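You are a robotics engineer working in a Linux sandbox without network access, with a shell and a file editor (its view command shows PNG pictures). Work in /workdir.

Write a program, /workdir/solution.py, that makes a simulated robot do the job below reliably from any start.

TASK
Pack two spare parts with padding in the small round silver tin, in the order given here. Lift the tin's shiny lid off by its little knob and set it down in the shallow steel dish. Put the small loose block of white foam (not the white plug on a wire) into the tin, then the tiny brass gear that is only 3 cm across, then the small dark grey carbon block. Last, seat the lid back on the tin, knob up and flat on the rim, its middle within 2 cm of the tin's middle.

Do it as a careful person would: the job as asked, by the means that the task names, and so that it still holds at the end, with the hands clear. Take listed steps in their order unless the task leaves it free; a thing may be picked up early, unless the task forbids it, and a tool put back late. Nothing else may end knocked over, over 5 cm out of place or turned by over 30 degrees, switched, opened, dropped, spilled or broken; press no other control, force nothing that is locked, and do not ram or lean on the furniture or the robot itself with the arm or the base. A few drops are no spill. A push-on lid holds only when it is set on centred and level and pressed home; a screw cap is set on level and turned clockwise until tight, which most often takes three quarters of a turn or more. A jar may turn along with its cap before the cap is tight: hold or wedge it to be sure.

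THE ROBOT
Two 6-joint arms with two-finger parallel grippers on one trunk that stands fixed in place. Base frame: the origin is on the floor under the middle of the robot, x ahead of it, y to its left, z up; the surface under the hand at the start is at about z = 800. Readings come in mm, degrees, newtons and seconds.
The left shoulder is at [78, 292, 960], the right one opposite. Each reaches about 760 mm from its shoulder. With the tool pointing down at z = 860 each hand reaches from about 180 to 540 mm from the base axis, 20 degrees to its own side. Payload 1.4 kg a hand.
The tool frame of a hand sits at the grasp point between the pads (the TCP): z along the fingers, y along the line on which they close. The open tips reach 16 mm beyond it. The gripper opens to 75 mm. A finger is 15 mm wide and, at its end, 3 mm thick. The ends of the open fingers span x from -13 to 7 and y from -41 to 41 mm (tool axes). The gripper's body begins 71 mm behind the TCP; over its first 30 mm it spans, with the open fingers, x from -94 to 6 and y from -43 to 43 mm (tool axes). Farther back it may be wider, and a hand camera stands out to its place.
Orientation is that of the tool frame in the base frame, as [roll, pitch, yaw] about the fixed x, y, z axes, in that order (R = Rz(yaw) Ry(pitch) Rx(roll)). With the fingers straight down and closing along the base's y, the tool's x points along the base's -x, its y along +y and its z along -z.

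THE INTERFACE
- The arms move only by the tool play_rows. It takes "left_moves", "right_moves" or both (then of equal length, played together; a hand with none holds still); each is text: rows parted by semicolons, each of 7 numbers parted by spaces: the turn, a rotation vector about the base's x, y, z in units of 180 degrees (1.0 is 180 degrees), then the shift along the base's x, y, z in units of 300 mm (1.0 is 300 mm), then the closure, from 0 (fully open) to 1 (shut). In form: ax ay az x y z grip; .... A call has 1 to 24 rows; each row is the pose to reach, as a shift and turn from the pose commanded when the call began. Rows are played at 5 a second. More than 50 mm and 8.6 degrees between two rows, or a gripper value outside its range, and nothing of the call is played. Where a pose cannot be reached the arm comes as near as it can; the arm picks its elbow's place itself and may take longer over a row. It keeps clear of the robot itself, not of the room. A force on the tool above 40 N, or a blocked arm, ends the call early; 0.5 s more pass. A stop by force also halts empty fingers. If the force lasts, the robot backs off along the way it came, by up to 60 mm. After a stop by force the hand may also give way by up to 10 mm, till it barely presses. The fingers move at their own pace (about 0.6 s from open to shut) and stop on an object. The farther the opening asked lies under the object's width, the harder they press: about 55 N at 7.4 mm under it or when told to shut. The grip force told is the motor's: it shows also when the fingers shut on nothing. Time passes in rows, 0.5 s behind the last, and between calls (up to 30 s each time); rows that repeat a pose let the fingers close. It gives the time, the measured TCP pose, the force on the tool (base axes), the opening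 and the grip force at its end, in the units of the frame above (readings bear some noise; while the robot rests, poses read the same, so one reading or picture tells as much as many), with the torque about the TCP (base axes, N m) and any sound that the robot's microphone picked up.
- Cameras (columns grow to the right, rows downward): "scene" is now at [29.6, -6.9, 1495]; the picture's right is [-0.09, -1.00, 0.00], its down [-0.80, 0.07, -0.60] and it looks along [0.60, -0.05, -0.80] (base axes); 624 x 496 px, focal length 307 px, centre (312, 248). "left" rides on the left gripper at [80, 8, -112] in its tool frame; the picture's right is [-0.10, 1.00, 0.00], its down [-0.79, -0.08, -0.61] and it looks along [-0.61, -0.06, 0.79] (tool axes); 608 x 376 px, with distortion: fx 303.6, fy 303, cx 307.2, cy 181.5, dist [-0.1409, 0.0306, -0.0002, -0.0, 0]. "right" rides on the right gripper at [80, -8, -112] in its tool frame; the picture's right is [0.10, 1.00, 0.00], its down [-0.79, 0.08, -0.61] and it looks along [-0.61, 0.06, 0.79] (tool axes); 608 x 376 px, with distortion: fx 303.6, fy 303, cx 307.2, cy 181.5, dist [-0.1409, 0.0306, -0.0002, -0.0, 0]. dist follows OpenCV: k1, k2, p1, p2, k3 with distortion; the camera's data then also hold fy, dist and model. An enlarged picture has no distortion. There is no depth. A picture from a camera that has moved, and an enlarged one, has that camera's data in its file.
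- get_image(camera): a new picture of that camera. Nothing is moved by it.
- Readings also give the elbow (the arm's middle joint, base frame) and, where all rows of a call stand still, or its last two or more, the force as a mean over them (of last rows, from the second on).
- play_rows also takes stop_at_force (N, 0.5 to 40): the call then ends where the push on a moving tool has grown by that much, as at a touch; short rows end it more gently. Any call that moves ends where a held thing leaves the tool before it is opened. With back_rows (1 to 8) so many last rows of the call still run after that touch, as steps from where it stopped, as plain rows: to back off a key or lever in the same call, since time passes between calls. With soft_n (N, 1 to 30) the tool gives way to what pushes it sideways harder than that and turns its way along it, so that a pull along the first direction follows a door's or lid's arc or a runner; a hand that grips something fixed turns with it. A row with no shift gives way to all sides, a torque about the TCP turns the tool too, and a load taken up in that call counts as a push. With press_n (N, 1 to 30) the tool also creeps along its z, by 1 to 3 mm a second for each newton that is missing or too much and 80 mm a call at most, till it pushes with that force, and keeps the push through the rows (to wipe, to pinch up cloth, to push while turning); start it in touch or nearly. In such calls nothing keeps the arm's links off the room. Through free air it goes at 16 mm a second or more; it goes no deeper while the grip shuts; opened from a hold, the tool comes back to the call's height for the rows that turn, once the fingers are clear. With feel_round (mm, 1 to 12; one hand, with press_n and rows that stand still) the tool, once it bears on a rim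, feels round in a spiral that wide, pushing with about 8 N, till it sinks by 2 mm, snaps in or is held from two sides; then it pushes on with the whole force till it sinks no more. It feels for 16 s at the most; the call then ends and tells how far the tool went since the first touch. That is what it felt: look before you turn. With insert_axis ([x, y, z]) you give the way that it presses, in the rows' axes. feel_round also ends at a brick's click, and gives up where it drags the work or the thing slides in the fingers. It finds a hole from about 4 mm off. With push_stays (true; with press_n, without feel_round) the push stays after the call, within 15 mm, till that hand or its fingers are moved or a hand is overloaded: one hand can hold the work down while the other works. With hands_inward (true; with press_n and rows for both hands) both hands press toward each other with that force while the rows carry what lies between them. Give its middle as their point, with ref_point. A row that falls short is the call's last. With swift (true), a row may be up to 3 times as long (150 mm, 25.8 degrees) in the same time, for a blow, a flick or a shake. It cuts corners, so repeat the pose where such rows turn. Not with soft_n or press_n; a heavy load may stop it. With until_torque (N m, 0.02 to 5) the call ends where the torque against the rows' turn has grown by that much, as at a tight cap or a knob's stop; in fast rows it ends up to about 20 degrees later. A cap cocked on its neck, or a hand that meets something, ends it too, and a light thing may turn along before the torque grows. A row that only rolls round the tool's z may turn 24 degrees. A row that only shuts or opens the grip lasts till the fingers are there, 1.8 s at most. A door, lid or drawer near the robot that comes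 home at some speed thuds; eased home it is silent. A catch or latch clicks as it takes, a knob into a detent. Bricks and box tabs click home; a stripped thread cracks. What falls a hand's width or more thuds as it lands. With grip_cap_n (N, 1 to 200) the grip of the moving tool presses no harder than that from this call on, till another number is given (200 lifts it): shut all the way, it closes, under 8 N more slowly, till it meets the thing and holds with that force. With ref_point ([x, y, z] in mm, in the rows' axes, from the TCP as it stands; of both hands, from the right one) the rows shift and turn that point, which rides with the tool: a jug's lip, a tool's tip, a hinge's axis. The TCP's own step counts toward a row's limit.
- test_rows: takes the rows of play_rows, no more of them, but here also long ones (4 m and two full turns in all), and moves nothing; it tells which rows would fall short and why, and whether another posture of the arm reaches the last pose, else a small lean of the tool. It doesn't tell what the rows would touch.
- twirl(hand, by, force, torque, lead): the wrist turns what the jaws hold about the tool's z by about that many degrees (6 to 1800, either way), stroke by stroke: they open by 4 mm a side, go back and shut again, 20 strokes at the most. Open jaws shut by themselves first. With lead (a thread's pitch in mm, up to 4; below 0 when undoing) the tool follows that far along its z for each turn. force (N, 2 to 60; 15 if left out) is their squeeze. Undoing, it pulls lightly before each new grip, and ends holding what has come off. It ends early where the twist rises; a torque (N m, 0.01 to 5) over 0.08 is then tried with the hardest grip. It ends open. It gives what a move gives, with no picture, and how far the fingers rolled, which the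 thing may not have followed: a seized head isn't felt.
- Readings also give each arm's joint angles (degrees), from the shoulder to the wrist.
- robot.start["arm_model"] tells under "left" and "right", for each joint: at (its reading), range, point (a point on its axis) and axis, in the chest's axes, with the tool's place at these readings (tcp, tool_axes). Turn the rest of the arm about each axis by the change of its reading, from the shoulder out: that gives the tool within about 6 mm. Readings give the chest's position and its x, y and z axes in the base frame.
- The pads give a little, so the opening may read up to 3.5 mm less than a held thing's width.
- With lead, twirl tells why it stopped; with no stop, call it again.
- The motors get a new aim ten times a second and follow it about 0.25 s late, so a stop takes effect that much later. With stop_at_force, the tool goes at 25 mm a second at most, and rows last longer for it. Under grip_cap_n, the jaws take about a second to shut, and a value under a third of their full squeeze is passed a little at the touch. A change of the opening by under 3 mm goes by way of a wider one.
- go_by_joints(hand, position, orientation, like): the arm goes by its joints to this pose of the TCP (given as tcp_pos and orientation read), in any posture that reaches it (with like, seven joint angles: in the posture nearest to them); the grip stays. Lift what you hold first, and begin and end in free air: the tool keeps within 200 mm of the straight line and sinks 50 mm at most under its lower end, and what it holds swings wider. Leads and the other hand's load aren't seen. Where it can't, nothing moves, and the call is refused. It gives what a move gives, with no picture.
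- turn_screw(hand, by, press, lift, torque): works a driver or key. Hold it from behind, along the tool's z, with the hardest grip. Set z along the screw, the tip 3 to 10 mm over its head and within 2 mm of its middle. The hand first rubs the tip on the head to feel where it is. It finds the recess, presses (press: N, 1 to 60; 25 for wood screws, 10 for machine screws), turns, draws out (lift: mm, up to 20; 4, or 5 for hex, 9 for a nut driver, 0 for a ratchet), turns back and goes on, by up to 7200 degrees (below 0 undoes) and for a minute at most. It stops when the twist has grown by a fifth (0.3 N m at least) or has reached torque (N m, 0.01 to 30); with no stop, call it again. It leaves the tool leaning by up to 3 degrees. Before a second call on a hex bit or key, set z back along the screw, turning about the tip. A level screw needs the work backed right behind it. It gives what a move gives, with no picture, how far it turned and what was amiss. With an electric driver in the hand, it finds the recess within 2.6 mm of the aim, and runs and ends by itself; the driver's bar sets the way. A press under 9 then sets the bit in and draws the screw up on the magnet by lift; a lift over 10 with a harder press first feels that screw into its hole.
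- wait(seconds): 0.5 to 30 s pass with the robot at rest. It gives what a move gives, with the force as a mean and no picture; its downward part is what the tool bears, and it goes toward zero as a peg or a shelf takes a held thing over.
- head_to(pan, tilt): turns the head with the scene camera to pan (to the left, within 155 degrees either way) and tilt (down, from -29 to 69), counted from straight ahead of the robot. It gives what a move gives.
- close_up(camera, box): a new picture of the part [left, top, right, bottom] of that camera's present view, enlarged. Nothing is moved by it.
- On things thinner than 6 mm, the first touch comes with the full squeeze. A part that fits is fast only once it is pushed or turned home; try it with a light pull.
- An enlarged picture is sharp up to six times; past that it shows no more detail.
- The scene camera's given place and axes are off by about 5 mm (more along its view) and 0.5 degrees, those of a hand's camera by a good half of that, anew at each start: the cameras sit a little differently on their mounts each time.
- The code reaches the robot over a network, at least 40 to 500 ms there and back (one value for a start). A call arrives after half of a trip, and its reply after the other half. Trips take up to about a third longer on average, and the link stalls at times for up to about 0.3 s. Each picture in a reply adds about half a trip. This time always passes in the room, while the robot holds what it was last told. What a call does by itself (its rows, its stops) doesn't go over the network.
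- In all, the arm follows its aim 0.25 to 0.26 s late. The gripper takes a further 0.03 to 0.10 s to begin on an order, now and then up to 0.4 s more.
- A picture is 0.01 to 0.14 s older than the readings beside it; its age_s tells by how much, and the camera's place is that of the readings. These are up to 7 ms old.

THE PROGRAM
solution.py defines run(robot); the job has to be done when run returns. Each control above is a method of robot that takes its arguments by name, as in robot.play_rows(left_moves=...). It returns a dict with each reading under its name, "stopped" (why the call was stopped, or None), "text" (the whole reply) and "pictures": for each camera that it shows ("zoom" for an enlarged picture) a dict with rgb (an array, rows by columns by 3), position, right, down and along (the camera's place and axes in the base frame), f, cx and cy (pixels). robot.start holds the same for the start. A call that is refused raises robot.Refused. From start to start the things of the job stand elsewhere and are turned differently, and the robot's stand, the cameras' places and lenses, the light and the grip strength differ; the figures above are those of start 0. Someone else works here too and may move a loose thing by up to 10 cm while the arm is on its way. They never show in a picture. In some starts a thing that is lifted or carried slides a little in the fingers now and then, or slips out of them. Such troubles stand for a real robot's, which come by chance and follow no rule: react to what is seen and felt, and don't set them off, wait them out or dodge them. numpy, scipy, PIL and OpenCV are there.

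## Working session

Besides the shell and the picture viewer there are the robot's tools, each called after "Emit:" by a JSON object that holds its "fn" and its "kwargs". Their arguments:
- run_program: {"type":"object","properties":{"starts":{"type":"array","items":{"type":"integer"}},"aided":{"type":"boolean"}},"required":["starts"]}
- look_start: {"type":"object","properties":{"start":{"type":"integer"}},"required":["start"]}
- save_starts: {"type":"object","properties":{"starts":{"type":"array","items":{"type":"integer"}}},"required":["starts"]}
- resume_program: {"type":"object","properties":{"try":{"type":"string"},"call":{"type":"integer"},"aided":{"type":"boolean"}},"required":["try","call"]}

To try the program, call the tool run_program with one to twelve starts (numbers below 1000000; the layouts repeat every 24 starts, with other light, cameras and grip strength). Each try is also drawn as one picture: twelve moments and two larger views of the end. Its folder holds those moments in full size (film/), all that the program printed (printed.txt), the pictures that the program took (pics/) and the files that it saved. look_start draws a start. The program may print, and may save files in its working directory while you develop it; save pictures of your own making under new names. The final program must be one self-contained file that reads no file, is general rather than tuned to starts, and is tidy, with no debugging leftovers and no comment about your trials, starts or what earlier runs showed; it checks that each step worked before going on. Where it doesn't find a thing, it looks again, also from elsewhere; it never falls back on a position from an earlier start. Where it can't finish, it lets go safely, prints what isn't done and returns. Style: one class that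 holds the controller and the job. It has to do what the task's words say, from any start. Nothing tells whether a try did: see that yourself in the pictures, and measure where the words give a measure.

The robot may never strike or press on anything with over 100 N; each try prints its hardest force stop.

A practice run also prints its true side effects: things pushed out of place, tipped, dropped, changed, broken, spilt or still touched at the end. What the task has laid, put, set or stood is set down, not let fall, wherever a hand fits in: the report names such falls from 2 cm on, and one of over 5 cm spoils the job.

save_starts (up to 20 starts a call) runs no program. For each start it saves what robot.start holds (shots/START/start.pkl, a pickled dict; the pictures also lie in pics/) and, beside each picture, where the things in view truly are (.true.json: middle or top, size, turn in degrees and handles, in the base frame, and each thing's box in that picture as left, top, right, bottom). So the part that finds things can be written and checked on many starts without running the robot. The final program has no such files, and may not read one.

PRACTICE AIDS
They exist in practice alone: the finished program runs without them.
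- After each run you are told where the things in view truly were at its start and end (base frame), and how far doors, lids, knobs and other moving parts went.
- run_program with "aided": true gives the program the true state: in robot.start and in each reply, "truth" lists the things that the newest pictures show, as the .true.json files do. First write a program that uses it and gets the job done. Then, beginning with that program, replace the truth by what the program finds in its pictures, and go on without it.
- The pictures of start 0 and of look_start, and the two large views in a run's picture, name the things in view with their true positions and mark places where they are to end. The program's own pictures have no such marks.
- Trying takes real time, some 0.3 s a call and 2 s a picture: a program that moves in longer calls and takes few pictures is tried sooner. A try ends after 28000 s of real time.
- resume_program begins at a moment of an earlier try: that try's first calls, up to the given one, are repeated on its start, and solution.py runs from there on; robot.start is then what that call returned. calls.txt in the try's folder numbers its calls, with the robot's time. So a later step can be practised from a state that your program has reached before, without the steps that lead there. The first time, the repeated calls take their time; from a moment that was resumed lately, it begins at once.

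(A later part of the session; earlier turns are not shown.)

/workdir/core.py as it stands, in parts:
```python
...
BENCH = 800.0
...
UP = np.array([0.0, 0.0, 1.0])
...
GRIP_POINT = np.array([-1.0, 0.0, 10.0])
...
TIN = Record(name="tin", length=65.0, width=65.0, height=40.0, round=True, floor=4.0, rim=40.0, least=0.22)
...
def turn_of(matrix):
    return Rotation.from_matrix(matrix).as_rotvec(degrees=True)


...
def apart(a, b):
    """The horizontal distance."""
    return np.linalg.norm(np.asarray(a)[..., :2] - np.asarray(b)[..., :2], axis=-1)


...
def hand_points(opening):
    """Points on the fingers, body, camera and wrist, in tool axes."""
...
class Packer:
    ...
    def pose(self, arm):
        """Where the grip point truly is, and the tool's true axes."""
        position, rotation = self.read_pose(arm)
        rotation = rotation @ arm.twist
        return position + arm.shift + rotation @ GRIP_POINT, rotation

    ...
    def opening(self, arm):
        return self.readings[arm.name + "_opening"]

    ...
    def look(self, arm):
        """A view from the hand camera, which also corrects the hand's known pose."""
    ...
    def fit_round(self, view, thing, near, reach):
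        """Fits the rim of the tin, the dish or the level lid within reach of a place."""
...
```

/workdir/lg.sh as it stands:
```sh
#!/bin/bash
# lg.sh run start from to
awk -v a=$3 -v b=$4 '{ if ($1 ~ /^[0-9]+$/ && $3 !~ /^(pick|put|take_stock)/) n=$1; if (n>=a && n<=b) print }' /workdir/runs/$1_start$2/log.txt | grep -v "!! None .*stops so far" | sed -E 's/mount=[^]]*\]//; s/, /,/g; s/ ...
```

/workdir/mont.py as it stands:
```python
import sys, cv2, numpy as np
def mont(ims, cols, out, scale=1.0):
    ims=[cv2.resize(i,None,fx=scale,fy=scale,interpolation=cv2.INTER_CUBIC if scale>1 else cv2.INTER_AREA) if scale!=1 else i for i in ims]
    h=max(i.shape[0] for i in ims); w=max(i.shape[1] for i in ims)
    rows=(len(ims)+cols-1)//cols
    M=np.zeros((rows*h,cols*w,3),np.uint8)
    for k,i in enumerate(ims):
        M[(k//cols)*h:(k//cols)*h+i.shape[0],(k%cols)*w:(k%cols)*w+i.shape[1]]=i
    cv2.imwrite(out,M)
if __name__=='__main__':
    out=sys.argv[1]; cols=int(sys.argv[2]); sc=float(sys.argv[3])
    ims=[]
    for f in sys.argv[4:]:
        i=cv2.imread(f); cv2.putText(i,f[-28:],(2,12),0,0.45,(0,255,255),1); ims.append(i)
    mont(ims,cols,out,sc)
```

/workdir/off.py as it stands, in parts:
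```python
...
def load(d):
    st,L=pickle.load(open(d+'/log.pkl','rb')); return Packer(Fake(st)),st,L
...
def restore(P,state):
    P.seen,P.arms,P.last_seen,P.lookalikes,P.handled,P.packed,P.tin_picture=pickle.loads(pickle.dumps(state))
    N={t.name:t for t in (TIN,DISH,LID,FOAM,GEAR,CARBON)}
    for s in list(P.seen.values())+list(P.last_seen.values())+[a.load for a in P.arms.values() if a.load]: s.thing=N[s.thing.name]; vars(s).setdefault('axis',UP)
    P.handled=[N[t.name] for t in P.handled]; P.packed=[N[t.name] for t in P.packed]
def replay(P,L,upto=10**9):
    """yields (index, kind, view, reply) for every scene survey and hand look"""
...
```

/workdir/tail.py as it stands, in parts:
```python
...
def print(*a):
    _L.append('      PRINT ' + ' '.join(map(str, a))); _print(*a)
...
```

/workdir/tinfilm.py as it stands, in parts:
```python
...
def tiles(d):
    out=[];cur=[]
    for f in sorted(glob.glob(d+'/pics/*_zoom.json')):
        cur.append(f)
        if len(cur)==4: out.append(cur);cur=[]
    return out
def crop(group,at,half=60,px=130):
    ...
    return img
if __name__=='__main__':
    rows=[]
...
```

```bash
cd /workdir && cat > t41.py <<'EOF'
from tinfilm import *
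G=tiles('runs/027_start140')
r=[crop(g,(380,-60,815),210,400) for g in G[1:]]
for i,x in enumerate(r): cv2.putText(x,G[i+1][0].split('/')[-1][:3],(3,16),0,.6,(0,255,255),2)
while len(r)%3: r.append(0*r[0])
cv2.imwrite('v/b.png',np.vstack([np.hstack(r[k:k+3]) for k in range(0,len(r),3)]))
EOF
python3 t41.py; ls runs/027_start140/pics | grep -v zoom | grep png | tr '\n' ' '; head -3 runs/027_start140/calls.txt; cat mk.sh; cat tail.py
```

```text
000_left.png 000_right.png 000_scene.png 005_scene.png 014_left.png 022_right.png 027_scene.png 036_right.png 040_right.png 048_right.png 061_scene.png 071_left.png 077_left.png 085_left.png 100_scene.png 109_right.png 114_right.png 122_right.png 136_scene.png 145_right.png 150_right.png 157_right.png 159_right.png 161_right.png 174_scene.png 182_right.png 186_right.png 191_right.png 202_scene.png 1 2.9 s play_rows
2 5.1 s play_rows
3 6.5 s head_to
#!/bin/bash
cd /workdir
(cat core.py; echo "_TRACE='take_stock read_view fit_fallen_lid look confirm move set_opening plan_grasp pick put'.split()"; cat tail.py) > solution.py
python3 -c "import ast;ast.parse(open('/workdir/solution.py').read())"


import pickle as _pk, functools as _ft, traceback as _tb
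np.set_printoptions(suppress=True, linewidth=250, precision=1)
_M = []; _L = []; _LOG = []; _D = [0, '']
def _s(v):
    if isinstance(v, Record):
        if hasattr(v, 'limits') or hasattr(v, 'height'): return v.name
        if hasattr(v, 'thing') and hasattr(v, 'at'): return v.thing.name[:4] + _s(v.at)
        if hasattr(v, 'logs'): return 'view%s' % (getattr(v, 'quality', ''),)
        return '{' + ' '.join(f'{k}={_s(x)}' for k, x in vars(v).items() if k not in ('surround', 'rotation', 'axes')) + '}'
    if isinstance(v, np.ndarray):
        return 'R' if v.shape == (3, 3) else str(v.round(2 if np.abs(v).max() < 3 else 1).tolist()) if v.size < 8 else 'arr'
    if isinstance(v, (float, np.floating)): return f'{v:.2f}'
    if isinstance(v, (tuple, list)): return '(' + ','.join(_s(x) for x in v[:4]) + ')'
    return str(v)[:40]
def _wrap(name):
    f = getattr(Packer, name)
    def g(self, *a, **k):
        i = len(_L); _L.append(None); _D[0] += 1; r = 'EXC'
        try:
            r = f(self, *a, **k); return r
        finally:
            _D[0] -= 1; x = ''
            if name in ('move', 'set_opening'):
                arm = a[0]; x = f' op={self.opening(arm)} ff={self.readings[arm.name+"_finger_force"]} F={self.readings[arm.name+"_wrist_force"]}'
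                if name == 'move': x = ' err=' + _s(self.pose(arm)[0] - a[1]) + x
            if name == 'confirm' and hasattr(self, 'dbg_fit'): x = ' fit=' + _s(self.dbg_fit.at) + _s(self.dbg_fit.heading) + ' score=' + _s(self.dbg_fit.score)
            if name == 'read_view' and r != 'EXC':
                x = ' '.join(f"{n[:4]}{_s(v.at)}{_s(getattr(v, 'score', ''))}" for n, v in r.items()) + f' marks={getattr(self, "dbg_marks", "")}'; r_ = r
            if name == 'look': x = f' mount={_s(a[0].mount)} shift={_s(a[0].shift)} twist={_s(turn_of(a[0].twist))}'
            _L[i] = f'{len(_LOG):3d} {self.readings["time"]:5.0f} ' + ' ' * _D[0] + f'{name}({",".join(_s(v) for v in a if _s(v) != "R")})' + ('' if r is None or name == 'read_view' else ' -> ' + _s(r)) + x
    setattr(Packer, name, g)
def _keep(name):
    f = getattr(Packer, name); static = isinstance(vars(Packer)[name], staticmethod)
    def g(self, *a, **k):
        r = f(*a, **k) if static else f(self, *a, **k)
        if name == 'match_bench': a[0].quality = len(r)
        elif name == 'register': a[0].quality = (a[0].quality, r is not None)
        else: self.dbg_fit = r
        return r
    setattr(Packer, name, g)
for _n in ('fit_round', 'fit_part', 'match_bench', 'register'): _keep(_n)
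for _n in _TRACE:
    if hasattr(Packer, _n): _wrap(_n)
_call = Packer.call
def _c(self, control, **k):
    r = _call(self, control, **k)
    if r.get('pictures'):
        _LOG.append((control, k, dict(self.readings), _pk.loads(_pk.dumps((self.seen, self.arms, self.last_seen, self.lookalikes, self.handled, self.packed, self.tin_picture)))))
    else:
        _LOG.append((control, k, {**self.readings, 'pictures': {}}, None))
    extra = [l for l in r['text'].split('\n') if not l.startswith(('time', 'left_', 'right_', 'chest', 'head', 'left joints', 'right joints', 'stops so far', 'stopped in'))]
    if control == 'play_rows' and (extra or r['stopped']): _L.append(f'      !! {r["stopped"]} {extra}')
    if r.get('truth'):
        t_ = ('      T ' + ' '.join(f"{t['name'].split()[-1][:3]}{[round(v) for v in t['centre']]}t{t.get('tilt', '')}z{t.get('foot_top_z', [0, t.get('top_z')])[1]}" for t in r['truth'] if t['name'] in ('dross tin', 'plug', 'foam piece', 'brass pinion', 'carbon brush')))
        if t_ != _D[1]: _L.append(t_); _D[1] = t_
    return r
Packer.call = _c
_print = print
def print(*a):
    _L.append('      PRINT ' + ' '.join(map(str, a))); _print(*a)
def run(robot):
    p = Packer(robot)
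    try:
        p.run()
    except Exception:
        _L.append(_tb.format_exc()); _print(_tb.format_exc()[-300:])
    open('log.txt', 'w').write('\n'.join(str(l) for l in _L) + '\n')
    _pk.dump(_M, open('moves.pkl', 'wb')); _pk.dump((robot.start, _LOG), open('log.pkl', 'wb'))
```

View /workdir/v/b.png

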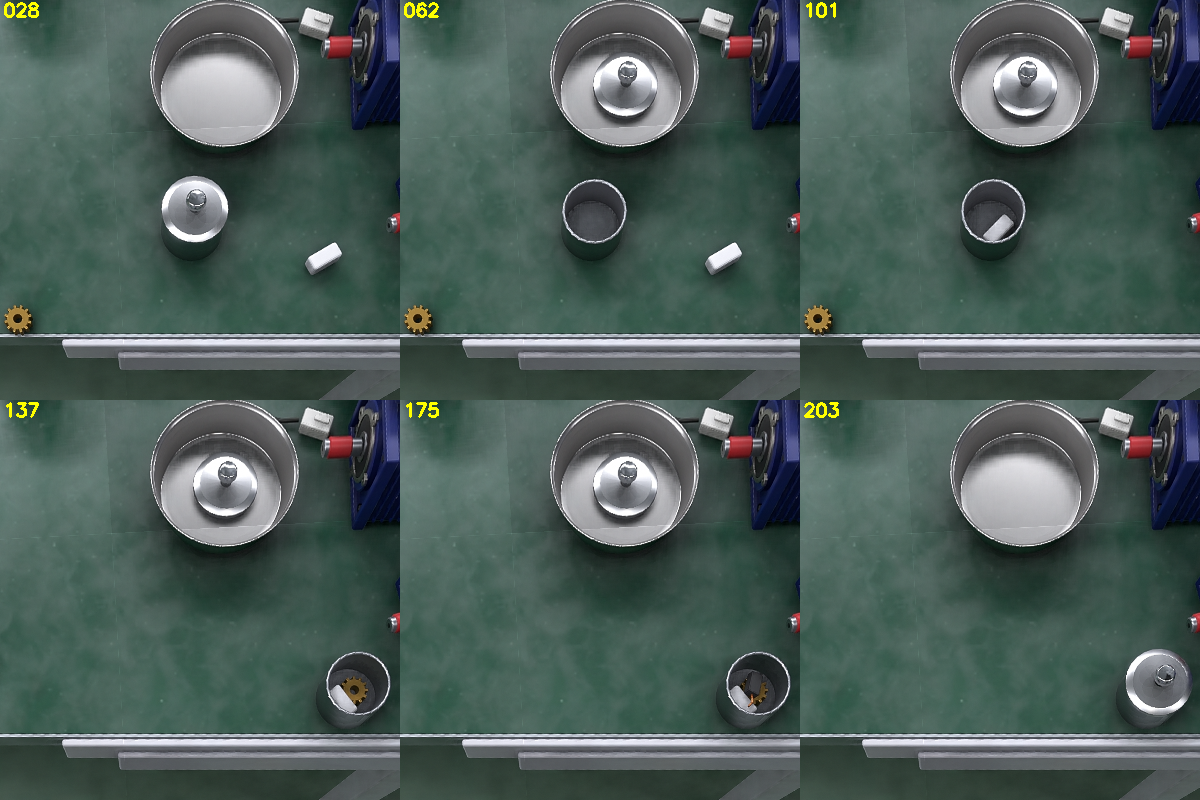

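```bash
cd /workdir && sed -n 78,112p runs/027_start140/calls.txt | tr '\n' ';'; ls runs/027_start140/film; ./mk.sh
```

```text
78 151.8 s play_rows;79 155.1 s play_rows;80 156.3 s head_to;81 156.6 s get_image;82 156.9 s close_up;83 157.3 s close_up;84 157.7 s close_up;85 158.0 s close_up;86 183.5 s play_rows;87 187.5 s play_rows;88 190.4 s play_rows;89 190.7 s get_image;90 193.2 s play_rows;91 194.8 s play_rows;92 196.4 s play_rows;93 196.7 s get_image;94 199.3 s play_rows;95 200.9 s play_rows;96 202.3 s play_rows;97 205.3 s play_rows;98 207.3 s play_rows;99 212.9 s play_rows;100 213.1 s get_image;101 216.0 s play_rows;102 218.6 s play_rows;103 220.1 s play_rows;104 221.4 s play_rows;105 223.2 s play_rows;106 224.4 s play_rows;107 225.8 s play_rows;108 228.0 s play_rows;109 230.1 s play_rows;110 233.0 s play_rows;111 234.2 s head_to;112 234.4 s get_image;00_0s.png
01_13s.png
02_36s.png
03_59s.png
04_86s.png
05_110s.png
06_139s.png
07_184s.png
08_233s.png
09_282s.png
10_346s.png
11_380s.png
```

Emit:
{"fn": "run_program", "kwargs": {"starts": [140], "aided": true}}

```text
start 140: the program ran to its end; ended at 339 s after 164 calls; force stops 0; side effects: none; picture: runs/028_start140/film.png
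truly, at the start (base frame, mm): plug middle [360.0, -50.0, 853.0], turned 180.0 degrees; steel parts dish middle [500.0, -80.0, 821.0], turned 180.0 degrees; foam piece middle [325.0, -189.0, 809.0]; dross tin middle [360.0, -50.0, 820.0], turned 180.0 degrees; brass pinion middle [261.0, 135.0, 806.0], turned -16.0 degrees; carbon brush middle [321.0, 171.0, 804.0], turned -153.0 degrees; output shaft middle [346.0, -262.0, 850.0], turned to -0.0 degrees (shut -2.0, open 2.0); worm gearbox middle [366.0, -319.0, 859.0], turned -164.0 degrees; output shaft middle [519.0, -196.0, 850.0], turned to -0.0 degrees (shut -2.0, open 2.0); output shaft middle [468.0, -326.0, 850.0], turned to -0.0 degrees (shut -2.0, open 2.0); worm gearbox middle [525.0, -257.0, 859.0], turned -178.0 degrees; worm gearbox middle [491.0, -383.0, 859.0], turned -162.0 degrees; white connector middle [576.0, -182.0, 808.0], turned -108.0 degrees; worm gearbox middle [363.0, -504.0, 859.0], turned -80.0 degrees; output shaft middle [364.0, -507.0, 850.0], turned to 0.0 degrees (shut -2.0, open 2.0); output shaft middle [680.0, -186.0, 850.0], turned to -0.0 degrees (shut -2.0, open 2.0)
truly, at the end (base frame, mm): plug middle [358.0, -50.0, 853.0], turned -179.0 degrees; steel parts dish middle [500.0, -80.0, 821.0], turned 180.0 degrees; foam piece middle [349.0, -54.0, 813.0]; dross tin middle [360.0, -49.0, 820.0], turned 178.0 degrees; worm gearbox middle [366.0, -319.0, 859.0], turned -164.0 degrees; output shaft middle [346.0, -262.0, 850.0], turned to -0.0 degrees (shut -2.0, open 2.0); worm gearbox middle [363.0, -504.0, 859.0], turned -80.0 degrees; output shaft middle [468.0, -326.0, 850.0], turned to -0.0 degrees (shut -2.0, open 2.0); output shaft middle [364.0, -507.0, 850.0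], turned to 0.0 degrees (shut -2.0, open 2.0); worm gearbox middle [491.0, -383.0, 859.0], turned -162.0 degrees; output shaft middle [282.0, -561.0, 850.0], turned to -0.0 degrees (shut -2.0, open 2.0); worm gearbox middle [525.0, -257.0, 859.0], turned -178.0 degrees; output shaft middle [519.0, -196.0, 850.0], turned to -0.0 degrees (shut -2.0, open 2.0); worm gearbox middle [271.0, -621.0, 859.0], turned 166.0 degrees; gear motor middle [394.0, -627.0, 922.0], turned -172.0 degrees; output shaft middle [607.0, -310.0, 850.0], turned to -0.0 degrees (shut -2.0, open 2.0)
truly, parts that move: output shaft turns from -2 (shut) to 2 (open) degrees: -0 at the start, -0 to -0 on the way, -0 at the end; output shaft turns from -2 (shut) to 2 (open) degrees: -0 at the start, -0 to -0 on the way, -0 at the end; output shaft turns from -2 (shut) to 2 (open) degrees: -0 at the start, -0 to -0 on the way, -0 at the end; output shaft turns from -2 (shut) to 2 (open) degrees: 0 at the start, 0 to 0 on the way, 0 at the end; output shaft turns from -2 (shut) to 2 (open) degrees: -0 at the start, -0 to -0 on the way, -0 at the end; output shaft turns from -2 (shut) to 2 (open) degrees: -0 at the start, -0 to -0 on the way, -0 at the end; output shaft turns from -2 (shut) to 2 (open) degrees: -0 at the start, -0 to -0 on the way, -0 at the end; output shaft turns from -2 (shut) to 2 (open) degrees: -0 at the start, -0 to -0 on the way, -0 at the end
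The foam, the gear and the carbon block are in the tin, and the lid is on.
```

```bash
cd /workdir && cat > solution.py <<'EOF'
import cv2, numpy as np
def run(robot):
    s = robot.start
    print({k: s[k] for k in s if k.startswith('right_') and 'joint' not in k and 'elbow' not in k})
    r = robot.get_image(camera='right')
    a = r['pictures']['right']['rgb']
    z = robot.close_up(camera='scene', box=[290, 225, 400, 312])
    b = z['pictures']['zoom']['rgb']
    print([(t['name'], [round(v, 1) for v in t['centre']], t.get('tilt')) for t in r['truth'] + z['truth'] if t['name'] in ('dross tin', 'foam piece', 'brass pinion')])
    b = cv2.resize(b, (int(b.shape[1] * a.shape[0] / b.shape[0]), a.shape[0]))
    cv2.imwrite('both.png', np.hstack([a, b])[..., ::-1])
EOF
```

```text
(no output)
```

Emit:
{"fn": "resume_program", "kwargs": {"try": "runs/027_start140", "call": 109, "aided": true}}

```text
start 140: the program ran to its end; ended at 228 s after 2 calls; force stops 0; side effects: none; picture: runs/029_start140/film.png
truly, at the start (base frame, mm): plug middle [360.0, -50.0, 853.0], turned 180.0 degrees; steel parts dish middle [500.0, -80.0, 821.0], turned 180.0 degrees; foam piece middle [325.0, -189.0, 809.0]; dross tin middle [360.0, -50.0, 820.0], turned 180.0 degrees; brass pinion middle [261.0, 135.0, 806.0], turned -16.0 degrees; carbon brush middle [321.0, 171.0, 804.0], turned -153.0 degrees; output shaft middle [346.0, -262.0, 850.0], turned to -0.0 degrees (shut -2.0, open 2.0); worm gearbox middle [366.0, -319.0, 859.0], turned -164.0 degrees; output shaft middle [519.0, -196.0, 850.0], turned to -0.0 degrees (shut -2.0, open 2.0); output shaft middle [468.0, -326.0, 850.0], turned to -0.0 degrees (shut -2.0, open 2.0); worm gearbox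 middle [525.0, -257.0, 859.0], turned -178.0 degrees; worm gearbox middle [491.0, -383.0, 859.0], turned -162.0 degrees; white connector middle [576.0, -182.0, 808.0], turned -108.0 degrees; worm gearbox middle [363.0, -504.0, 859.0], turned -80.0 degrees; output shaft middle [364.0, -507.0, 850.0], turned to 0.0 degrees (shut -2.0, open 2.0); output shaft middle [680.0, -186.0, 850.0], turned to -0.0 degrees (shut -2.0, open 2.0)
truly, at the end (base frame, mm): plug middle [506.0, -88.0, 827.0], turned 167.0 degrees; steel parts dish middle [500.0, -80.0, 821.0], turned 180.0 degrees; foam piece middle [354.0, -58.0, 813.0]; dross tin middle [362.0, -49.0, 820.0], turned 178.0 degrees; brass pinion middle [373.0, -43.0, 810.0], turned -36.0 degrees; carbon brush middle [321.0, 171.0, 804.0], turned -153.0 degrees; output shaft middle [346.0, -262.0, 850.0], turned to -0.0 degrees (shut -2.0, open 2.0); output shaft middle [519.0, -196.0, 850.0], turned to -0.0 degrees (shut -2.0, open 2.0); worm gearbox middle [366.0, -319.0, 859.0], turned -164.0 degrees; worm gearbox middle [525.0, -257.0, 859.0], turned -178.0 degrees; white connector middle [576.0, -182.0, 808.0], turned -108.0 degrees; output shaft middle [468.0, -326.0, 850.0], turned to -0.0 degrees (shut -2.0, open 2.0); sensor lead middle [670.0, -37.0, 812.0]; worm gearbox middle [491.0, -383.0, 859.0], turned -162.0 degrees; output shaft middle [680.0, -186.0, 850.0], turned to -0.0 degrees (shut -2.0, open 2.0); shaft sleeve middle [594.0, 297.0, 820.0], turned -71.0 degrees
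truly, parts that move: output shaft turns from -2 (shut) to 2 (open) degrees: -0 at the start, -0 to -0 on the way, -0 at the end; output shaft turns from -2 (shut) to 2 (open) degrees: -0 at the start, -0 to -0 on the way, -0 at the end; output shaft turns from -2 (shut) to 2 (open) degrees: -0 at the start, -0 to -0 on the way, -0 at the end; output shaft turns from -2 (shut) to 2 (open) degrees: 0 at the start, 0 to 0 on the way, 0 at the end; output shaft turns from -2 (shut) to 2 (open) degrees: -0 at the start, -0 to -0 on the way, -0 at the end
{'right_tcp_pos': [345.9, -61.6, 986.3], 'right_orientation': [178.1, 29.2, -140.9], 'right_wrist_force': [0.4, -0.2, -2.4], 'right_moment': [0.04, -0.07, -0.02], 'right_opening': 40.1, 'right_finger_force': 0.0}
[('foam piece', [354.0, -58.0, 813.0], None), ('dross tin', [362.0, -49.0, 820.0], 0), ('brass pinion', [373.0, -43.0, 810.0], 0), ('foam piece', [354.0, -58.0, 813.0], None), ('dross tin', [362.0, -49.0, 820.0], 0), ('brass pinion', [373.0, -43.0, 810.0], 0)]
```

View /workdir/runs/027_start140/film/08_233s.png

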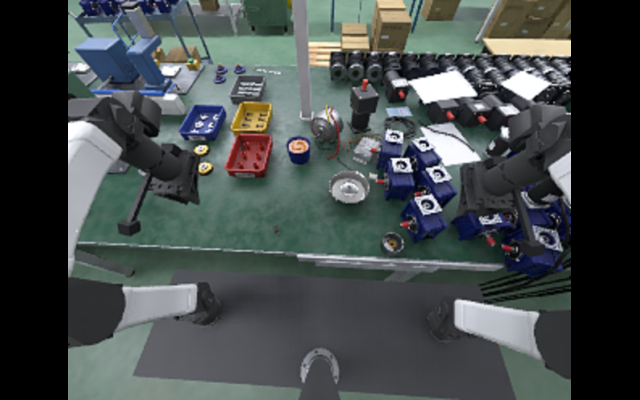

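Emit:
{"fn": "resume_program", "kwargs": {"try": "runs/027_start140", "call": 111, "aided": true}}

```text
start 140: the program ran to its end; ended at 232 s after 2 calls; force stops 0; side effects: none; picture: runs/030_start140/film.png
truly, at the start (base frame, mm): plug middle [360.0, -50.0, 853.0], turned 180.0 degrees; steel parts dish middle [500.0, -80.0, 821.0], turned 180.0 degrees; foam piece middle [325.0, -189.0, 809.0]; dross tin middle [360.0, -50.0, 820.0], turned 180.0 degrees; brass pinion middle [261.0, 135.0, 806.0], turned -16.0 degrees; carbon brush middle [321.0, 171.0, 804.0], turned -153.0 degrees; output shaft middle [346.0, -262.0, 850.0], turned to -0.0 degrees (shut -2.0, open 2.0); worm gearbox middle [366.0, -319.0, 859.0], turned -164.0 degrees; output shaft middle [519.0, -196.0, 850.0], turned to -0.0 degrees (shut -2.0, open 2.0); output shaft middle [468.0, -326.0, 850.0], turned to -0.0 degrees (shut -2.0, open 2.0); worm gearbox middle [525.0, -257.0, 859.0], turned -178.0 degrees; worm gearbox middle [491.0, -383.0, 859.0], turned -162.0 degrees; white connector middle [576.0, -182.0, 808.0], turned -108.0 degrees; worm gearbox middle [363.0, -504.0, 859.0], turned -80.0 degrees; output shaft middle [364.0, -507.0, 850.0], turned to 0.0 degrees (shut -2.0, open 2.0); output shaft middle [680.0, -186.0, 850.0], turned to -0.0 degrees (shut -2.0, open 2.0)
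truly, at the end (base frame, mm): plug middle [506.0, -88.0, 827.0], turned 167.0 degrees; steel parts dish middle [500.0, -80.0, 821.0], turned 180.0 degrees; foam piece middle [354.0, -58.0, 813.0]; dross tin middle [362.0, -49.0, 820.0], turned 178.0 degrees; brass pinion middle [373.0, -43.0, 810.0], turned -36.0 degrees; carbon brush middle [321.0, 171.0, 804.0], turned -153.0 degrees; worm gearbox middle [366.0, -319.0, 859.0], turned -164.0 degrees; output shaft middle [346.0, -262.0, 850.0], turned to -0.0 degrees (shut -2.0, open 2.0); worm gearbox middle [363.0, -504.0, 859.0], turned -80.0 degrees; output shaft middle [468.0, -326.0, 850.0], turned to -0.0 degrees (shut -2.0, open 2.0); output shaft middle [364.0, -507.0, 850.0], turned to 0.0 degrees (shut -2.0, open 2.0); worm gearbox middle [491.0, -383.0, 859.0], turned -162.0 degrees; output shaft middle [282.0, -561.0, 850.0], turned to -0.0 degrees (shut -2.0, open 2.0); worm gearbox middle [525.0, -257.0, 859.0], turned -178.0 degrees; output shaft middle [519.0, -196.0, 850.0], turned to -0.0 degrees (shut -2.0, open 2.0); worm gearbox middle [271.0, -621.0, 859.0], turned 166.0 degrees
truly, parts that move: output shaft turns from -2 (shut) to 2 (open) degrees: -0 at the start, -0 to -0 on the way, -0 at the end; output shaft turns from -2 (shut) to 2 (open) degrees: -0 at the start, -0 to -0 on the way, -0 at the end; output shaft turns from -2 (shut) to 2 (open) degrees: -0 at the start, -0 to -0 on the way, -0 at the end; output shaft turns from -2 (shut) to 2 (open) degrees: 0 at the start, 0 to 0 on the way, 0 at the end; output shaft turns from -2 (shut) to 2 (open) degrees: -0 at the start, -0 to -0 on the way, -0 at the end; output shaft turns from -2 (shut) to 2 (open) degrees: -0 at the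 start, -0 to -0 on the way, -0 at the end
{'right_tcp_pos': [286.0, -337.8, 1046.0], 'right_orientation': [179.3, 15.2, 179.5], 'right_wrist_force': [-1.9, 0.9, -2.9], 'right_moment': [-0.02, -0.05, -0.07], 'right_opening': 40.1, 'right_finger_force': 0.0}
[('foam piece', [354.0, -58.0, 813.0], None), ('dross tin', [362.0, -49.0, 820.0], 0), ('brass pinion', [373.0, -43.0, 810.0], 0), ('foam piece', [354.0, -58.0, 813.0], None), ('dross tin', [362.0, -49.0, 820.0], 0), ('brass pinion', [373.0, -43.0, 810.0], 0)]
```

Emit:
{"fn": "resume_program", "kwargs": {"try": "runs/027_start140", "call": 106, "aided": true}}

```text
start 140: the program ran to its end; ended at 222 s after 2 calls; force stops 0; side effects: none; picture: runs/031_start140/film.png
truly, at the start (base frame, mm): plug middle [360.0, -50.0, 853.0], turned 180.0 degrees; steel parts dish middle [500.0, -80.0, 821.0], turned 180.0 degrees; foam piece middle [325.0, -189.0, 809.0]; dross tin middle [360.0, -50.0, 820.0], turned 180.0 degrees; brass pinion middle [261.0, 135.0, 806.0], turned -16.0 degrees; carbon brush middle [321.0, 171.0, 804.0], turned -153.0 degrees; output shaft middle [346.0, -262.0, 850.0], turned to -0.0 degrees (shut -2.0, open 2.0); worm gearbox middle [366.0, -319.0, 859.0], turned -164.0 degrees; output shaft middle [519.0, -196.0, 850.0], turned to -0.0 degrees (shut -2.0, open 2.0); output shaft middle [468.0, -326.0, 850.0], turned to -0.0 degrees (shut -2.0, open 2.0); worm gearbox middle [525.0, -257.0, 859.0], turned -178.0 degrees; worm gearbox middle [491.0, -383.0, 859.0], turned -162.0 degrees; white connector middle [576.0, -182.0, 808.0], turned -108.0 degrees; worm gearbox middle [363.0, -504.0, 859.0], turned -80.0 degrees; output shaft middle [364.0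, -507.0, 850.0], turned to 0.0 degrees (shut -2.0, open 2.0); output shaft middle [680.0, -186.0, 850.0], turned to -0.0 degrees (shut -2.0, open 2.0)
truly, at the end (base frame, mm): plug middle [506.0, -88.0, 827.0], turned 167.0 degrees; steel parts dish middle [500.0, -80.0, 821.0], turned 180.0 degrees; foam piece middle [354.0, -58.0, 813.0]; dross tin middle [361.0, -49.0, 820.0], turned 178.0 degrees; brass pinion middle [373.0, -43.0, 810.0], turned -36.0 degrees; carbon brush middle [321.0, 171.0, 804.0], turned -153.0 degrees; output shaft middle [519.0, -196.0, 850.0], turned to -0.0 degrees (shut -2.0, open 2.0); output shaft middle [346.0, -262.0, 850.0], turned to -0.0 degrees (shut -2.0, open 2.0); white connector middle [576.0, -182.0, 808.0], turned -108.0 degrees; worm gearbox middle [525.0, -257.0, 859.0], turned -178.0 degrees; worm gearbox middle [366.0, -319.0, 859.0], turned -164.0 degrees; output shaft middle [468.0, -326.0, 850.0], turned to -0.0 degrees (shut -2.0, open 2.0); sensor lead middle [670.0, -37.0, 812.0]; output shaft middle [680.0, -186.0, 850.0], turned to -0.0 degrees (shut -2.0, open 2.0); grease tub middle [674.0, 126.0, 838.0], turned 180.0 degrees; worm gearbox middle [491.0, -383.0, 859.0], turned -162.0 degrees
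truly, parts that move: output shaft turns from -2 (shut) to 2 (open) degrees: -0 at the start, -0 to -0 on the way, -0 at the end; output shaft turns from -2 (shut) to 2 (open) degrees: -0 at the start, -0 to -0 on the way, -0 at the end; output shaft turns from -2 (shut) to 2 (open) degrees: -0 at the start, -0 to -0 on the way, -0 at the end; output shaft turns from -2 (shut) to 2 (open) degrees: 0 at the start, 0 to 0 on the way, 0 at the end; output shaft turns from -2 (shut) to 2 (open) degrees: -0 at the start, -0 to -0 on the way, -0 at the end
{'right_tcp_pos': [363.6, -45.9, 843.2], 'right_orientation': [178.1, 29.5, -141.0], 'right_wrist_force': [0.4, -0.8, -2.9], 'right_mean force': [0.2, -0.21, -2.59], 'right_moment': [0.04, -0.04, 0.0], 'right_opening': 39.9, 'right_finger_force': 0.0}
[('foam piece', [354.0, -58.0, 813.0], None), ('dross tin', [361.0, -49.0, 820.0], 0), ('brass pinion', [373.0, -43.0, 810.0], 0), ('foam piece', [354.0, -58.0, 813.0], None), ('dross tin', [361.0, -49.0, 820.0], 0), ('brass pinion', [373.0, -43.0, 810.0], 0)]
```

```bash
cd /workdir; cp core.py solution.py; ls runs/031_start140; ls runs | tail -3
```

```text
both.png
calls.txt
film
film.png
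pics
printed.txt
solution.py
029_start140
030_start140
031_start140
```

View /workdir/runs/031_start140/both.png

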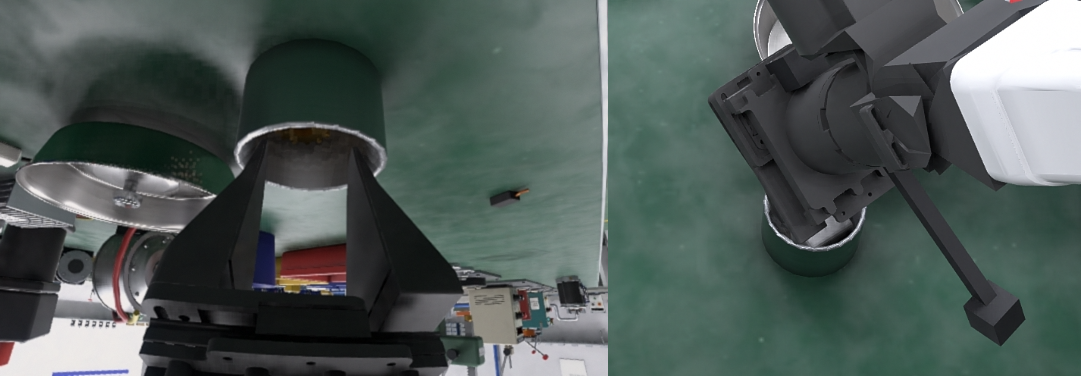

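```bash
cd /workdir && cat off.py; cat > t42.py <<'EOF'
from off import *
import glob
for d in [x for p in sys.argv[1:] for x in sorted(glob.glob(f'runs/{p}'))]:
    P,st,L=load(d)
    out=[]
    for i,(c,k,r,state) in enumerate(L):
        if c=='get_image' and k['camera']!='scene':
            restore(P,state); arm=P.arms[k['camera']]
            if not arm.load or arm.load.thing.name=='lid': continue
            name=arm.load.thing.name; tin=P.seen['tin']; w=arm.load.width
            # registration of this picture
            P.readings.update(r); P.robot.get_image=lambda **kk:r; P.robot.wait=lambda **kk:{}
            v=P.look(arm); tin.at=P.fit_round(v,TIN,tin.at,12).at
            row=[]; last=None
            for c2,k2,r2,s2 in L[i+1:i+14]:
                if c2!='play_rows': break
                P.readings.update(r2); p,R=P.pose(arm); op=P.opening(arm)
                pts=(hand_points(op)-GRIP_POINT); world=pts@R.T+p
                low=world[:,2]<BENCH+40
                if not low.any(): continue
                g=[31.2-apart(world[low&(s*pts[:,1]>0)],tin.at).max() if (low&(s*pts[:,1]>0)).any() else 99 for s in (-1,1)]
                if op>w+1: row.append(f'op{op:.0f} z{world[:,2].min()-800:.0f} [{g[0]:.1f},{g[1]:.1f}]')
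            print(d[-3:],name[:4],f'p{np.degrees(np.arccos(-R[2,2])):.0f}',' | '.join(row[:4]))
EOF
python3 t42.py '028_*' '025_*' | sort -k2,2 -s
```

```text
import pickle,sys,numpy as np,cv2
from core import *
import core
from mont import mont
np.set_printoptions(suppress=True,linewidth=200,precision=2)
class Fake:
    Refused=RuntimeError
    def __init__(s,st): s.start=st
    def wait(s,**k): return {}
def load(d):
    st,L=pickle.load(open(d+'/log.pkl','rb')); return Packer(Fake(st)),st,L
def surveys(P,L):
    for i,(c,k,r,_) in enumerate(L):
        if c=='get_image' and k['camera']=='scene':
            it=iter(L[i:]); 
            P.robot.head_to=lambda **k:{}
            P.robot.get_image=P.robot.close_up=lambda **k:next(it)[2]
            for a in P.arms.values(): a.parked=True
            yield i,P.survey(),r
def rgb(v): return np.clip(np.exp(v.logs)-6,0,255).astype(np.uint8)[...,::-1].copy()
def crop(v,p,h,scale):
    u=project(v,np.array(p,float)); M=np.array([[scale,0,h*scale-u[0]*scale],[0,scale,h*scale-u[1]*scale]])
    return cv2.warpAffine(rgb(v),M,(int(2*h*scale),)*2,flags=cv2.INTER_CUBIC)
def restore(P,state):
    P.seen,P.arms,P.last_seen,P.lookalikes,P.handled,P.packed,P.tin_picture=pickle.loads(pickle.dumps(state))
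    N={t.name:t for t in (TIN,DISH,LID,FOAM,GEAR,CARBON)}
    for s in list(P.seen.values())+list(P.last_seen.values())+[a.load for a in P.arms.values() if a.load]: s.thing=N[s.thing.name]; vars(s).setdefault('axis',UP)
    P.handled=[N[t.name] for t in P.handled]; P.packed=[N[t.name] for t in P.packed]
def replay(P,L,upto=10**9):
    """yields (index, kind, view, reply) for every scene survey and hand look"""
    for i,(c,k,r,state) in enumerate(L[:upto]):
        if c!='get_image': continue
        restore(P,state); P.readings.update(r)
        if k['camera']=='scene':
            it=iter(L[i:]); P.robot.head_to=lambda **k:{}
            P.robot.get_image=P.robot.close_up=lambda **k:next(it)[2]
            for a in P.arms.values(): a.parked=True
            yield i,'scene',P.survey(),r
        else:
            P.robot.get_image=lambda camera:r
            yield i,k['camera'],P.look(P.arms[k['camera']]),rTraceback (most recent call last):
  File "/workdir/t42.py", line 13, in <module>
    v=P.look(arm); tin.at=P.fit_round(v,TIN,tin.at,12).at
  File "/workdir/core.py", line 545, in look
    change = self.register(view, point - rotation @ GRIP_POINT, pause or not arm.calibrated)
  File "/workdir/core.py", line 521, in register
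    pairs = self.match_bench(view, radius)
  File "/workdir/core.py", line 495, in match_bench
    usable = (cv2.blur(mask, (2 * half,) * 2) > 0.7) & (cv2.blur(self.pattern[1], (2 * half,) * 2) > 0.6)
                                                                 ~~~~~~~~~~~~^^^
TypeError: 'NoneType' object is not subscriptable
```

```bash
cd /workdir && cat > t42.py <<'EOF'
from off import *
import glob
from multiprocessing import Pool
def one(d):
    P,st,L=load(d); out=[]
    for i,kind,v,r in replay(P,L):
        if kind=='scene': continue
        arm=P.arms[kind]
        if not arm.load or arm.load.thing.name=='lid': continue
        name=arm.load.thing.name; tin=P.seen['tin']; w=arm.load.width
        at=P.fit_round(v,TIN,tin.at,12).at
        row=[]
        for c2,k2,r2,s2 in L[i+1:i+14]:
            if c2!='play_rows': break
            P.readings.update(r2); p,R=P.pose(arm); op=P.opening(arm)
            pts=(hand_points(op)-GRIP_POINT); world=pts@R.T+p
            low=world[:,2]<BENCH+40
            if not low.any(): continue
            g=[31.2-apart(world[low&(s*pts[:,1]>0)],at).max() if (low&(s*pts[:,1]>0)).any() else 99 for s in (-1,1)]
            if op>w+1: row.append(f'op{op:.0f} z{world[:,2].min()-800:.0f} [{g[0]:.1f},{g[1]:.1f}]')
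        out.append(' '.join((d[-3:],name[:4],f'p{np.degrees(np.arccos(-R[2,2])):.0f}',' | '.join(row[:4]))))
    return out
if __name__=='__main__':
    cv2.setNumThreads(1)
    with Pool(4) as p:
        for o in p.map(one,[x for p in sys.argv[1:] for x in sorted(glob.glob(f'runs/{p}'))]): print('\n'.join(o))
EOF
python3 t42.py '028_*' '025_*' | sort -k2,2 -s
```

```text
140 bras p15 op32 z23 [6.0,5.1] | op32 z32 [8.7,5.3] | op40 z32 [9.8,2.0]
116 bras p15 op33 z23 [5.6,5.1] | op33 z34 [10.6,12.0] | op40 z34 [7.6,8.1]
117 bras p15 op33 z19 [5.2,5.5] | op33 z28 [8.5,6.5] | op40 z26 [5.0,3.3] | op40 z29 [5.2,2.3]
118 bras p15 op33 z22 [4.9,5.2] | op33 z31 [5.7,7.7] | op40 z32 [2.8,5.1]
119 bras p15 op33 z19 [3.8,7.6] | op33 z29 [4.8,12.7] | op40 z29 [1.6,9.9] | op40 z39 [2.3,15.8]
120 bras p15 op33 z18 [5.8,6.5] | op33 z29 [6.8,11.8] | op40 z32 [3.4,10.6]
121 bras p14 op33 z20 [7.1,4.9] | op33 z30 [8.6,8.7] | op40 z30 [5.8,5.4] | op40 z40 [10.7,99.0]
122 bras p15 op33 z22 [3.2,5.8] | op33 z31 [4.7,8.9] | op40 z33 [2.0,6.6]
123 bras p15 op32 z20 [6.3,5.5] | op32 z30 [8.7,10.7] | op39 z32 [5.7,8.5]
124 bras p16 op33 z22 [3.7,7.2] | op33 z29 [4.3,11.6] | op40 z31 [2.5,7.9] | op40 z38 [1.4,11.7]
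125 bras p15 op33 z18 [3.7,5.7] | op33 z27 [6.3,9.6] | op40 z31 [4.8,6.8] | op40 z39 [5.6,99.0]
126 bras p14 op33 z17 [5.2,4.7] | op33 z26 [5.6,6.6] | op40 z27 [3.3,4.3] | op40 z39 [7.4,99.0]
127 bras p15 op33 z16 [4.5,5.2] | op33 z25 [6.4,7.0] | op39 z25 [3.9,4.9] | op40 z34 [7.8,6.7]
140 carb p15 op18 z16 [6.3,6.3] | op18 z21 [9.3,8.8] | op25 z23 [7.0,6.2] | op25 z29 [10.1,10.1]
116 carb p15 op18 z19 [8.6,7.4] | op18 z26 [11.5,9.8] | op25 z26 [10.0,8.0] | op25 z33 [12.6,10.0]
117 carb p15 op19 z25 [10.8,11.3] | op19 z35 [11.3,13.2] | op26 z35 [8.7,11.0]
118 carb p14 op18 z24 [12.9,11.5] | op18 z30 [15.6,13.0] | op25 z30 [12.9,10.7] | op25 z39 [17.3,13.2]
119 carb p15 op18 z18 [8.1,6.2] | op18 z22 [11.1,6.9] | op25 z23 [8.6,5.5] | op25 z29 [12.2,5.9]
120 carb p15 op18 z18 [8.5,9.5] | op18 z28 [11.6,13.5] | op25 z32 [8.6,13.7]
121 carb p15 op18 z23 [8.9,8.6] | op18 z30 [12.4,11.2] | op25 z31 [9.8,9.7] | op25 z38 [12.5,11.1]
122 carb p15 op18 z20 [11.2,10.3] | op18 z28 [15.3,12.4] | op25 z28 [13.5,10.9] | op25 z36 [16.1,12.0]
123 carb p16 op18 z23 [9.7,12.4] | op18 z27 [14.5,13.2] | op25 z28 [10.5,11.2] | op25 z34 [14.3,13.1]
124 carb p13 op18 z22 [10.0,9.8] | op18 z27 [11.6,11.3] | op25 z29 [10.1,9.9] | op25 z36 [10.9,10.8]
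125 carb p15 op18 z27 [12.0,13.9] | op18 z37 [16.8,20.3] | op25 z39 [14.5,17.7]
126 carb p15 op18 z22 [10.0,9.0] | op18 z30 [14.6,13.4] | op25 z32 [13.5,11.0] | op25 z39 [15.9,13.3]
127 carb p15 op18 z24 [13.9,12.2] | op18 z30 [16.0,13.2] | op25 z30 [13.6,9.6] | op25 z36 [14.9,10.8]
140 foam p15 op19 z5 [3.1,5.9] | op19 z9 [5.7,7.1] | op26 z9 [3.3,5.2] | op26 z15 [6.5,9.1]
116 foam p15 op20 z8 [0.4,9.1] | op20 z13 [2.7,11.7] | op26 z14 [-0.5,11.3] | op26 z20 [1.4,13.4]
117 foam p15 op20 z16 [12.9,2.8] | op20 z28 [20.6,6.3] | op26 z27 [17.7,3.2] | op26 z38 [23.4,99.0]
118 foam p14 op19 z10 [3.9,7.5] | op19 z14 [5.5,8.1] | op26 z13 [2.6,4.8] | op26 z18 [3.6,5.0]
119 foam p15 op19 z9 [4.0,9.3] | op19 z14 [7.8,10.1] | op26 z15 [5.0,9.0] | op26 z20 [8.0,8.8]
120 foam p14 op18 z5 [-2.0,6.8] | op19 z13 [-0.1,12.7] | op26 z12 [-3.5,11.2] | op26 z18 [-2.2,14.9]
121 foam p15 op20 z6 [1.4,5.9] | op20 z10 [3.7,4.7] | op27 z13 [1.7,5.9] | op27 z17 [3.9,6.5]
122 foam p15 op19 z4 [3.4,5.8] | op19 z11 [5.6,8.2] | op26 z12 [3.2,5.3] | op26 z18 [5.5,7.9]
123 foam p16 op18 z4 [5.1,3.4] | op19 z12 [8.8,8.1] | op26 z13 [7.1,5.2] | op26 z21 [9.6,9.7]
124 foam p15 op19 z5 [3.4,6.3] | op19 z12 [6.9,7.1] | op26 z12 [4.6,5.1] | op26 z16 [9.0,5.1]
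125 foam p15 op19 z6 [2.7,6.5] | op19 z13 [5.2,11.6] | op26 z12 [2.5,8.6] | op26 z18 [4.1,10.9]
126 foam p15 op19 z9 [4.8,7.8] | op19 z17 [5.9,8.7] | op26 z17 [3.9,6.3] | op26 z25 [5.5,10.2]
127 foam p14 op19 z9 [4.4,8.6] | op19 z18 [6.8,11.9] | op26 z19 [3.2,10.9] | op26 z28 [6.9,12.0]
```

```bash
cd /workdir && ls runs/031_start140/pics; cat > t43.py <<'EOF'
from off import *
import json,glob
P,st,L=load('runs/028_start140')
n=0
for i,kind,v,r in replay(P,L):
    n+=kind=='scene'
    if n==4: break
f=sorted(glob.glob('runs/031_start140/pics/*right.json'))[-1]
pic=json.load(open(f)); pic['rgb']=cv2.imread(f[:-5]+'.png')[...,::-1]
r={'right_tcp_pos':[363.6,-45.9,843.2],'right_orientation':[178.1,29.5,-141.0],'right_opening':39.9,'pictures':{'right':pic}}
P.readings.update(r); P.robot.get_image=lambda camera:r
arm=P.arms['right']; v=P.look(arm); print(v.registered,arm.shift,turn_of(arm.twist))
fit=P.fit_round(v,TIN,P.seen['tin'].at,12); print(P.seen['tin'].at,fit.at,fit.score)
p,R=P.pose(arm); print(p,np.degrees(np.arccos(-R[2,2])))
for op in (33,40):
  for dz in (-8,0,8):
    pts=(hand_points(op)-GRIP_POINT); w=pts@R.T+p+UP*dz; low=w[:,2]<840
    for s in (-1,1):
        q=w[low&(s*pts[:,1]>0)]; j=apart(q,fit.at).argmax()
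        print(op,dz,s,'tip z %.0f gap %.1f'%(w[:,2].min()-800,31.2-apart(q,fit.at).max()),q[j]-fit.at,end='   ')
    print()
EOF
python3 t43.py; ./lg.sh 028 140 78 104 170 | grep -v "^ *T\|look("
```

```text
133_right.json
133_right.png
134_zoom.json
134_zoom.png
True [-6.63 -5.05  0.21] [ 1.15 -0.44 -0.15]
[355.4 -51.8 800. ] [355.4 -51.6 800. ] 0.341536
[361.44 -47.16 835.25] 29.94528780350174
33 -8 -1 tip z 18 gap 3.5 [27.22 -4.99 39.92]   33 -8 1 tip z 18 gap 5.0 [ 0.68 26.19 37.66]   
33 0 -1 tip z 26 gap 5.6 [25.06 -5.42 39.89]   33 0 1 tip z 26 gap 6.9 [-0.26 24.28 37.6 ]   
33 8 -1 tip z 34 gap 7.6 [22.89 -5.86 39.86]   33 8 1 tip z 34 gap 11.9 [-11.17  15.78  39.95]   
40 -8 -1 tip z 18 gap 0.8 [29.45 -7.69 39.89]   40 -8 1 tip z 18 gap 2.3 [-1.55 28.89 37.69]   
40 0 -1 tip z 26 gap 2.7 [27.28 -8.13 39.85]   40 0 1 tip z 26 gap 4.1 [-2.49 26.98 37.64]   
40 8 -1 tip z 34 gap 4.7 [25.12 -8.56 39.82]   40 8 1 tip z 34 gap 8.4 [-13.4   18.48  39.99]   
 81 153 read_view(view)dish[493.4,-82.1,800]0.42 tin[354.7,-51.2,800]0.71 lid[497.1,-81.4,814]0.30 foam[340.9,-60.4,804] bras[256.5,132.5,800]0.80 carb[323,172,800]0.57 m
 91 201 pick(brass gear,tin) -> right
 81 153 plan_grasp(bras[256.5,132.5,800],tin[354.7,-51.2,800]) -> {arm=right point=[256.5,132.5,811.7] width=29.00 opening=47.00 pitch=22 axis=65.56 cost=6.23}
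 82 181 set_opening(right,75.00) op=75 ff=0 F=[0.4,1.2,-0.8]
 83 185 move(right,[213,36.7,975]) err=[-2.26,0.31,-1.19] op=75 ff=0.1 F=[-0.4,-4.7,-1.9]
 84 188 move(right,[251.9,122.3,864.5]) err=[1.59,0.23,1.75] op=75 ff=0.1 F=[-3,-4.1,-1.1]
 85 188 confirm(right,brass gear) -> [-0.5,0,0] fit=[256,132.5,800]0.00 score=0.83
 86 191 set_opening(right,47.00) op=47 ff=0.1 F=[0.9,1.6,0.4]
 87 193 move(right,[256,132.5,835.7],12.00) err=[1.16,-1.29,-1.84] op=47 ff=0.1 F=[-1.9,-4.3,-0.1]
 88 193 confirm(right,brass gear) -> [0,-0.5,0] fit=[256,132,800]0.00 score=0.85
 89 196 move(right,[256,132,811.7],6) err=[1.83,0.35,1] op=47 ff=0.1 F=[0,0.4,2.2]
 90 199 set_opening(right,0) op=28.6 ff=21.1 F=[1.7,-0.7,2]
 91 201 move(right,[257.4,132.3,880.3],16) err=[0.7,-2.7,-7.3] op=28.6 ff=20.7 F=[0.8,1.4,-3.2]
101 221 put(right,tin)
 92 206 move(right,[347.8,-55.7,883.5]) err=[2.89,-2.01,2.62] op=28.6 ff=20.8 F=[2.3,3.7,-0.1]
 93 206 confirm(right,tin) -> [0.5,-0.9,0] fit=[355.2,-52.1,800]0.00 score=0.40
 94 209 move(right,[350.7,-55,871.8],12.00) err=[-1.8,0.95,-2.41] op=28.6 ff=21.1 F=[0.2,0.1,0.5]
 95 212 move(right,[358.5,-49.8,834.3]) err=[-1.98,2.31,2.06] op=28.6 ff=21.1 F=[-0.6,0.3,1.3]
 96 214 move(right,[359.7,-49,828.5]) err=[2,3.3,3.9] op=28.6 ff=21 F=[-1.5,0.6,1.4]
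 97 215 set_opening(right,33.00) op=32.4 ff=0 F=[-1.6,-0.5,2.1]
 98 217 move(right,[360.2,-47,840.1]) err=[0.34,2.41,1.08] op=32.4 ff=0 F=[-0.2,0.4,-2]
 99 218 set_opening(right,40.00) op=40.1 ff=0.1 F=[0.6,0.1,-2.4]
100 219 move(right,[359.1,-45.6,849.7]) err=[1.9,2.3,3.8] op=40.1 ff=0.1 F=[0.9,-1.6,-2.1]
101 221 move(right,[348.3,-56.6,883.5]) err=[0.6,1.9,3.8] op=40.1 ff=0.2 F=[0,0.3,-1.6]
109 228 take_stock(brass gear,tin)
102 223 move(right,[341.9,-60.6,975]) err=[-1.4,3.5,2.1] op=40.1 ff=0 F=[2.6,1.5,-0.7]
103 226 move(right,[280,-340,1035]) err=[-1.6,3.1,-2.4] op=40.1 ff=0 F=[0.2,-0.3,-0.3]
```

```bash
cd /workdir && cat > solution.py <<'EOF'
import numpy as np
def run(robot):
    def show(tag, r):
        z = robot.get_image(camera='right')
        T = [([round(v, 1) for v in t['centre']], t.get('tilt')) for t in z['truth'] if t['name'] == 'dross tin']
        print(tag, r['right_opening'], r['right_finger_force'], r['right_tcp_pos'], r['right_wrist_force'], T)
    def rows(z, op, n=1):
        return '; '.join(f'0 0 0 0 0 {z * (k + 1) / n / 300:.5f} {1 - op / 75:.4f}' for k in range(n))
    show('start', robot.start)
    for op in (36.5, 40, 43.5):
        show(f'open {op}', robot.play_rows(right_moves=rows(0, op, 2)))
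        show(' up', robot.play_rows(right_moves=rows(14, op, 3)))
        show(' up', robot.play_rows(right_moves=rows(26, op, 4)))
        show(' down', robot.play_rows(right_moves=rows(-40, op, 8)))
EOF
```

```text
(no output)
```

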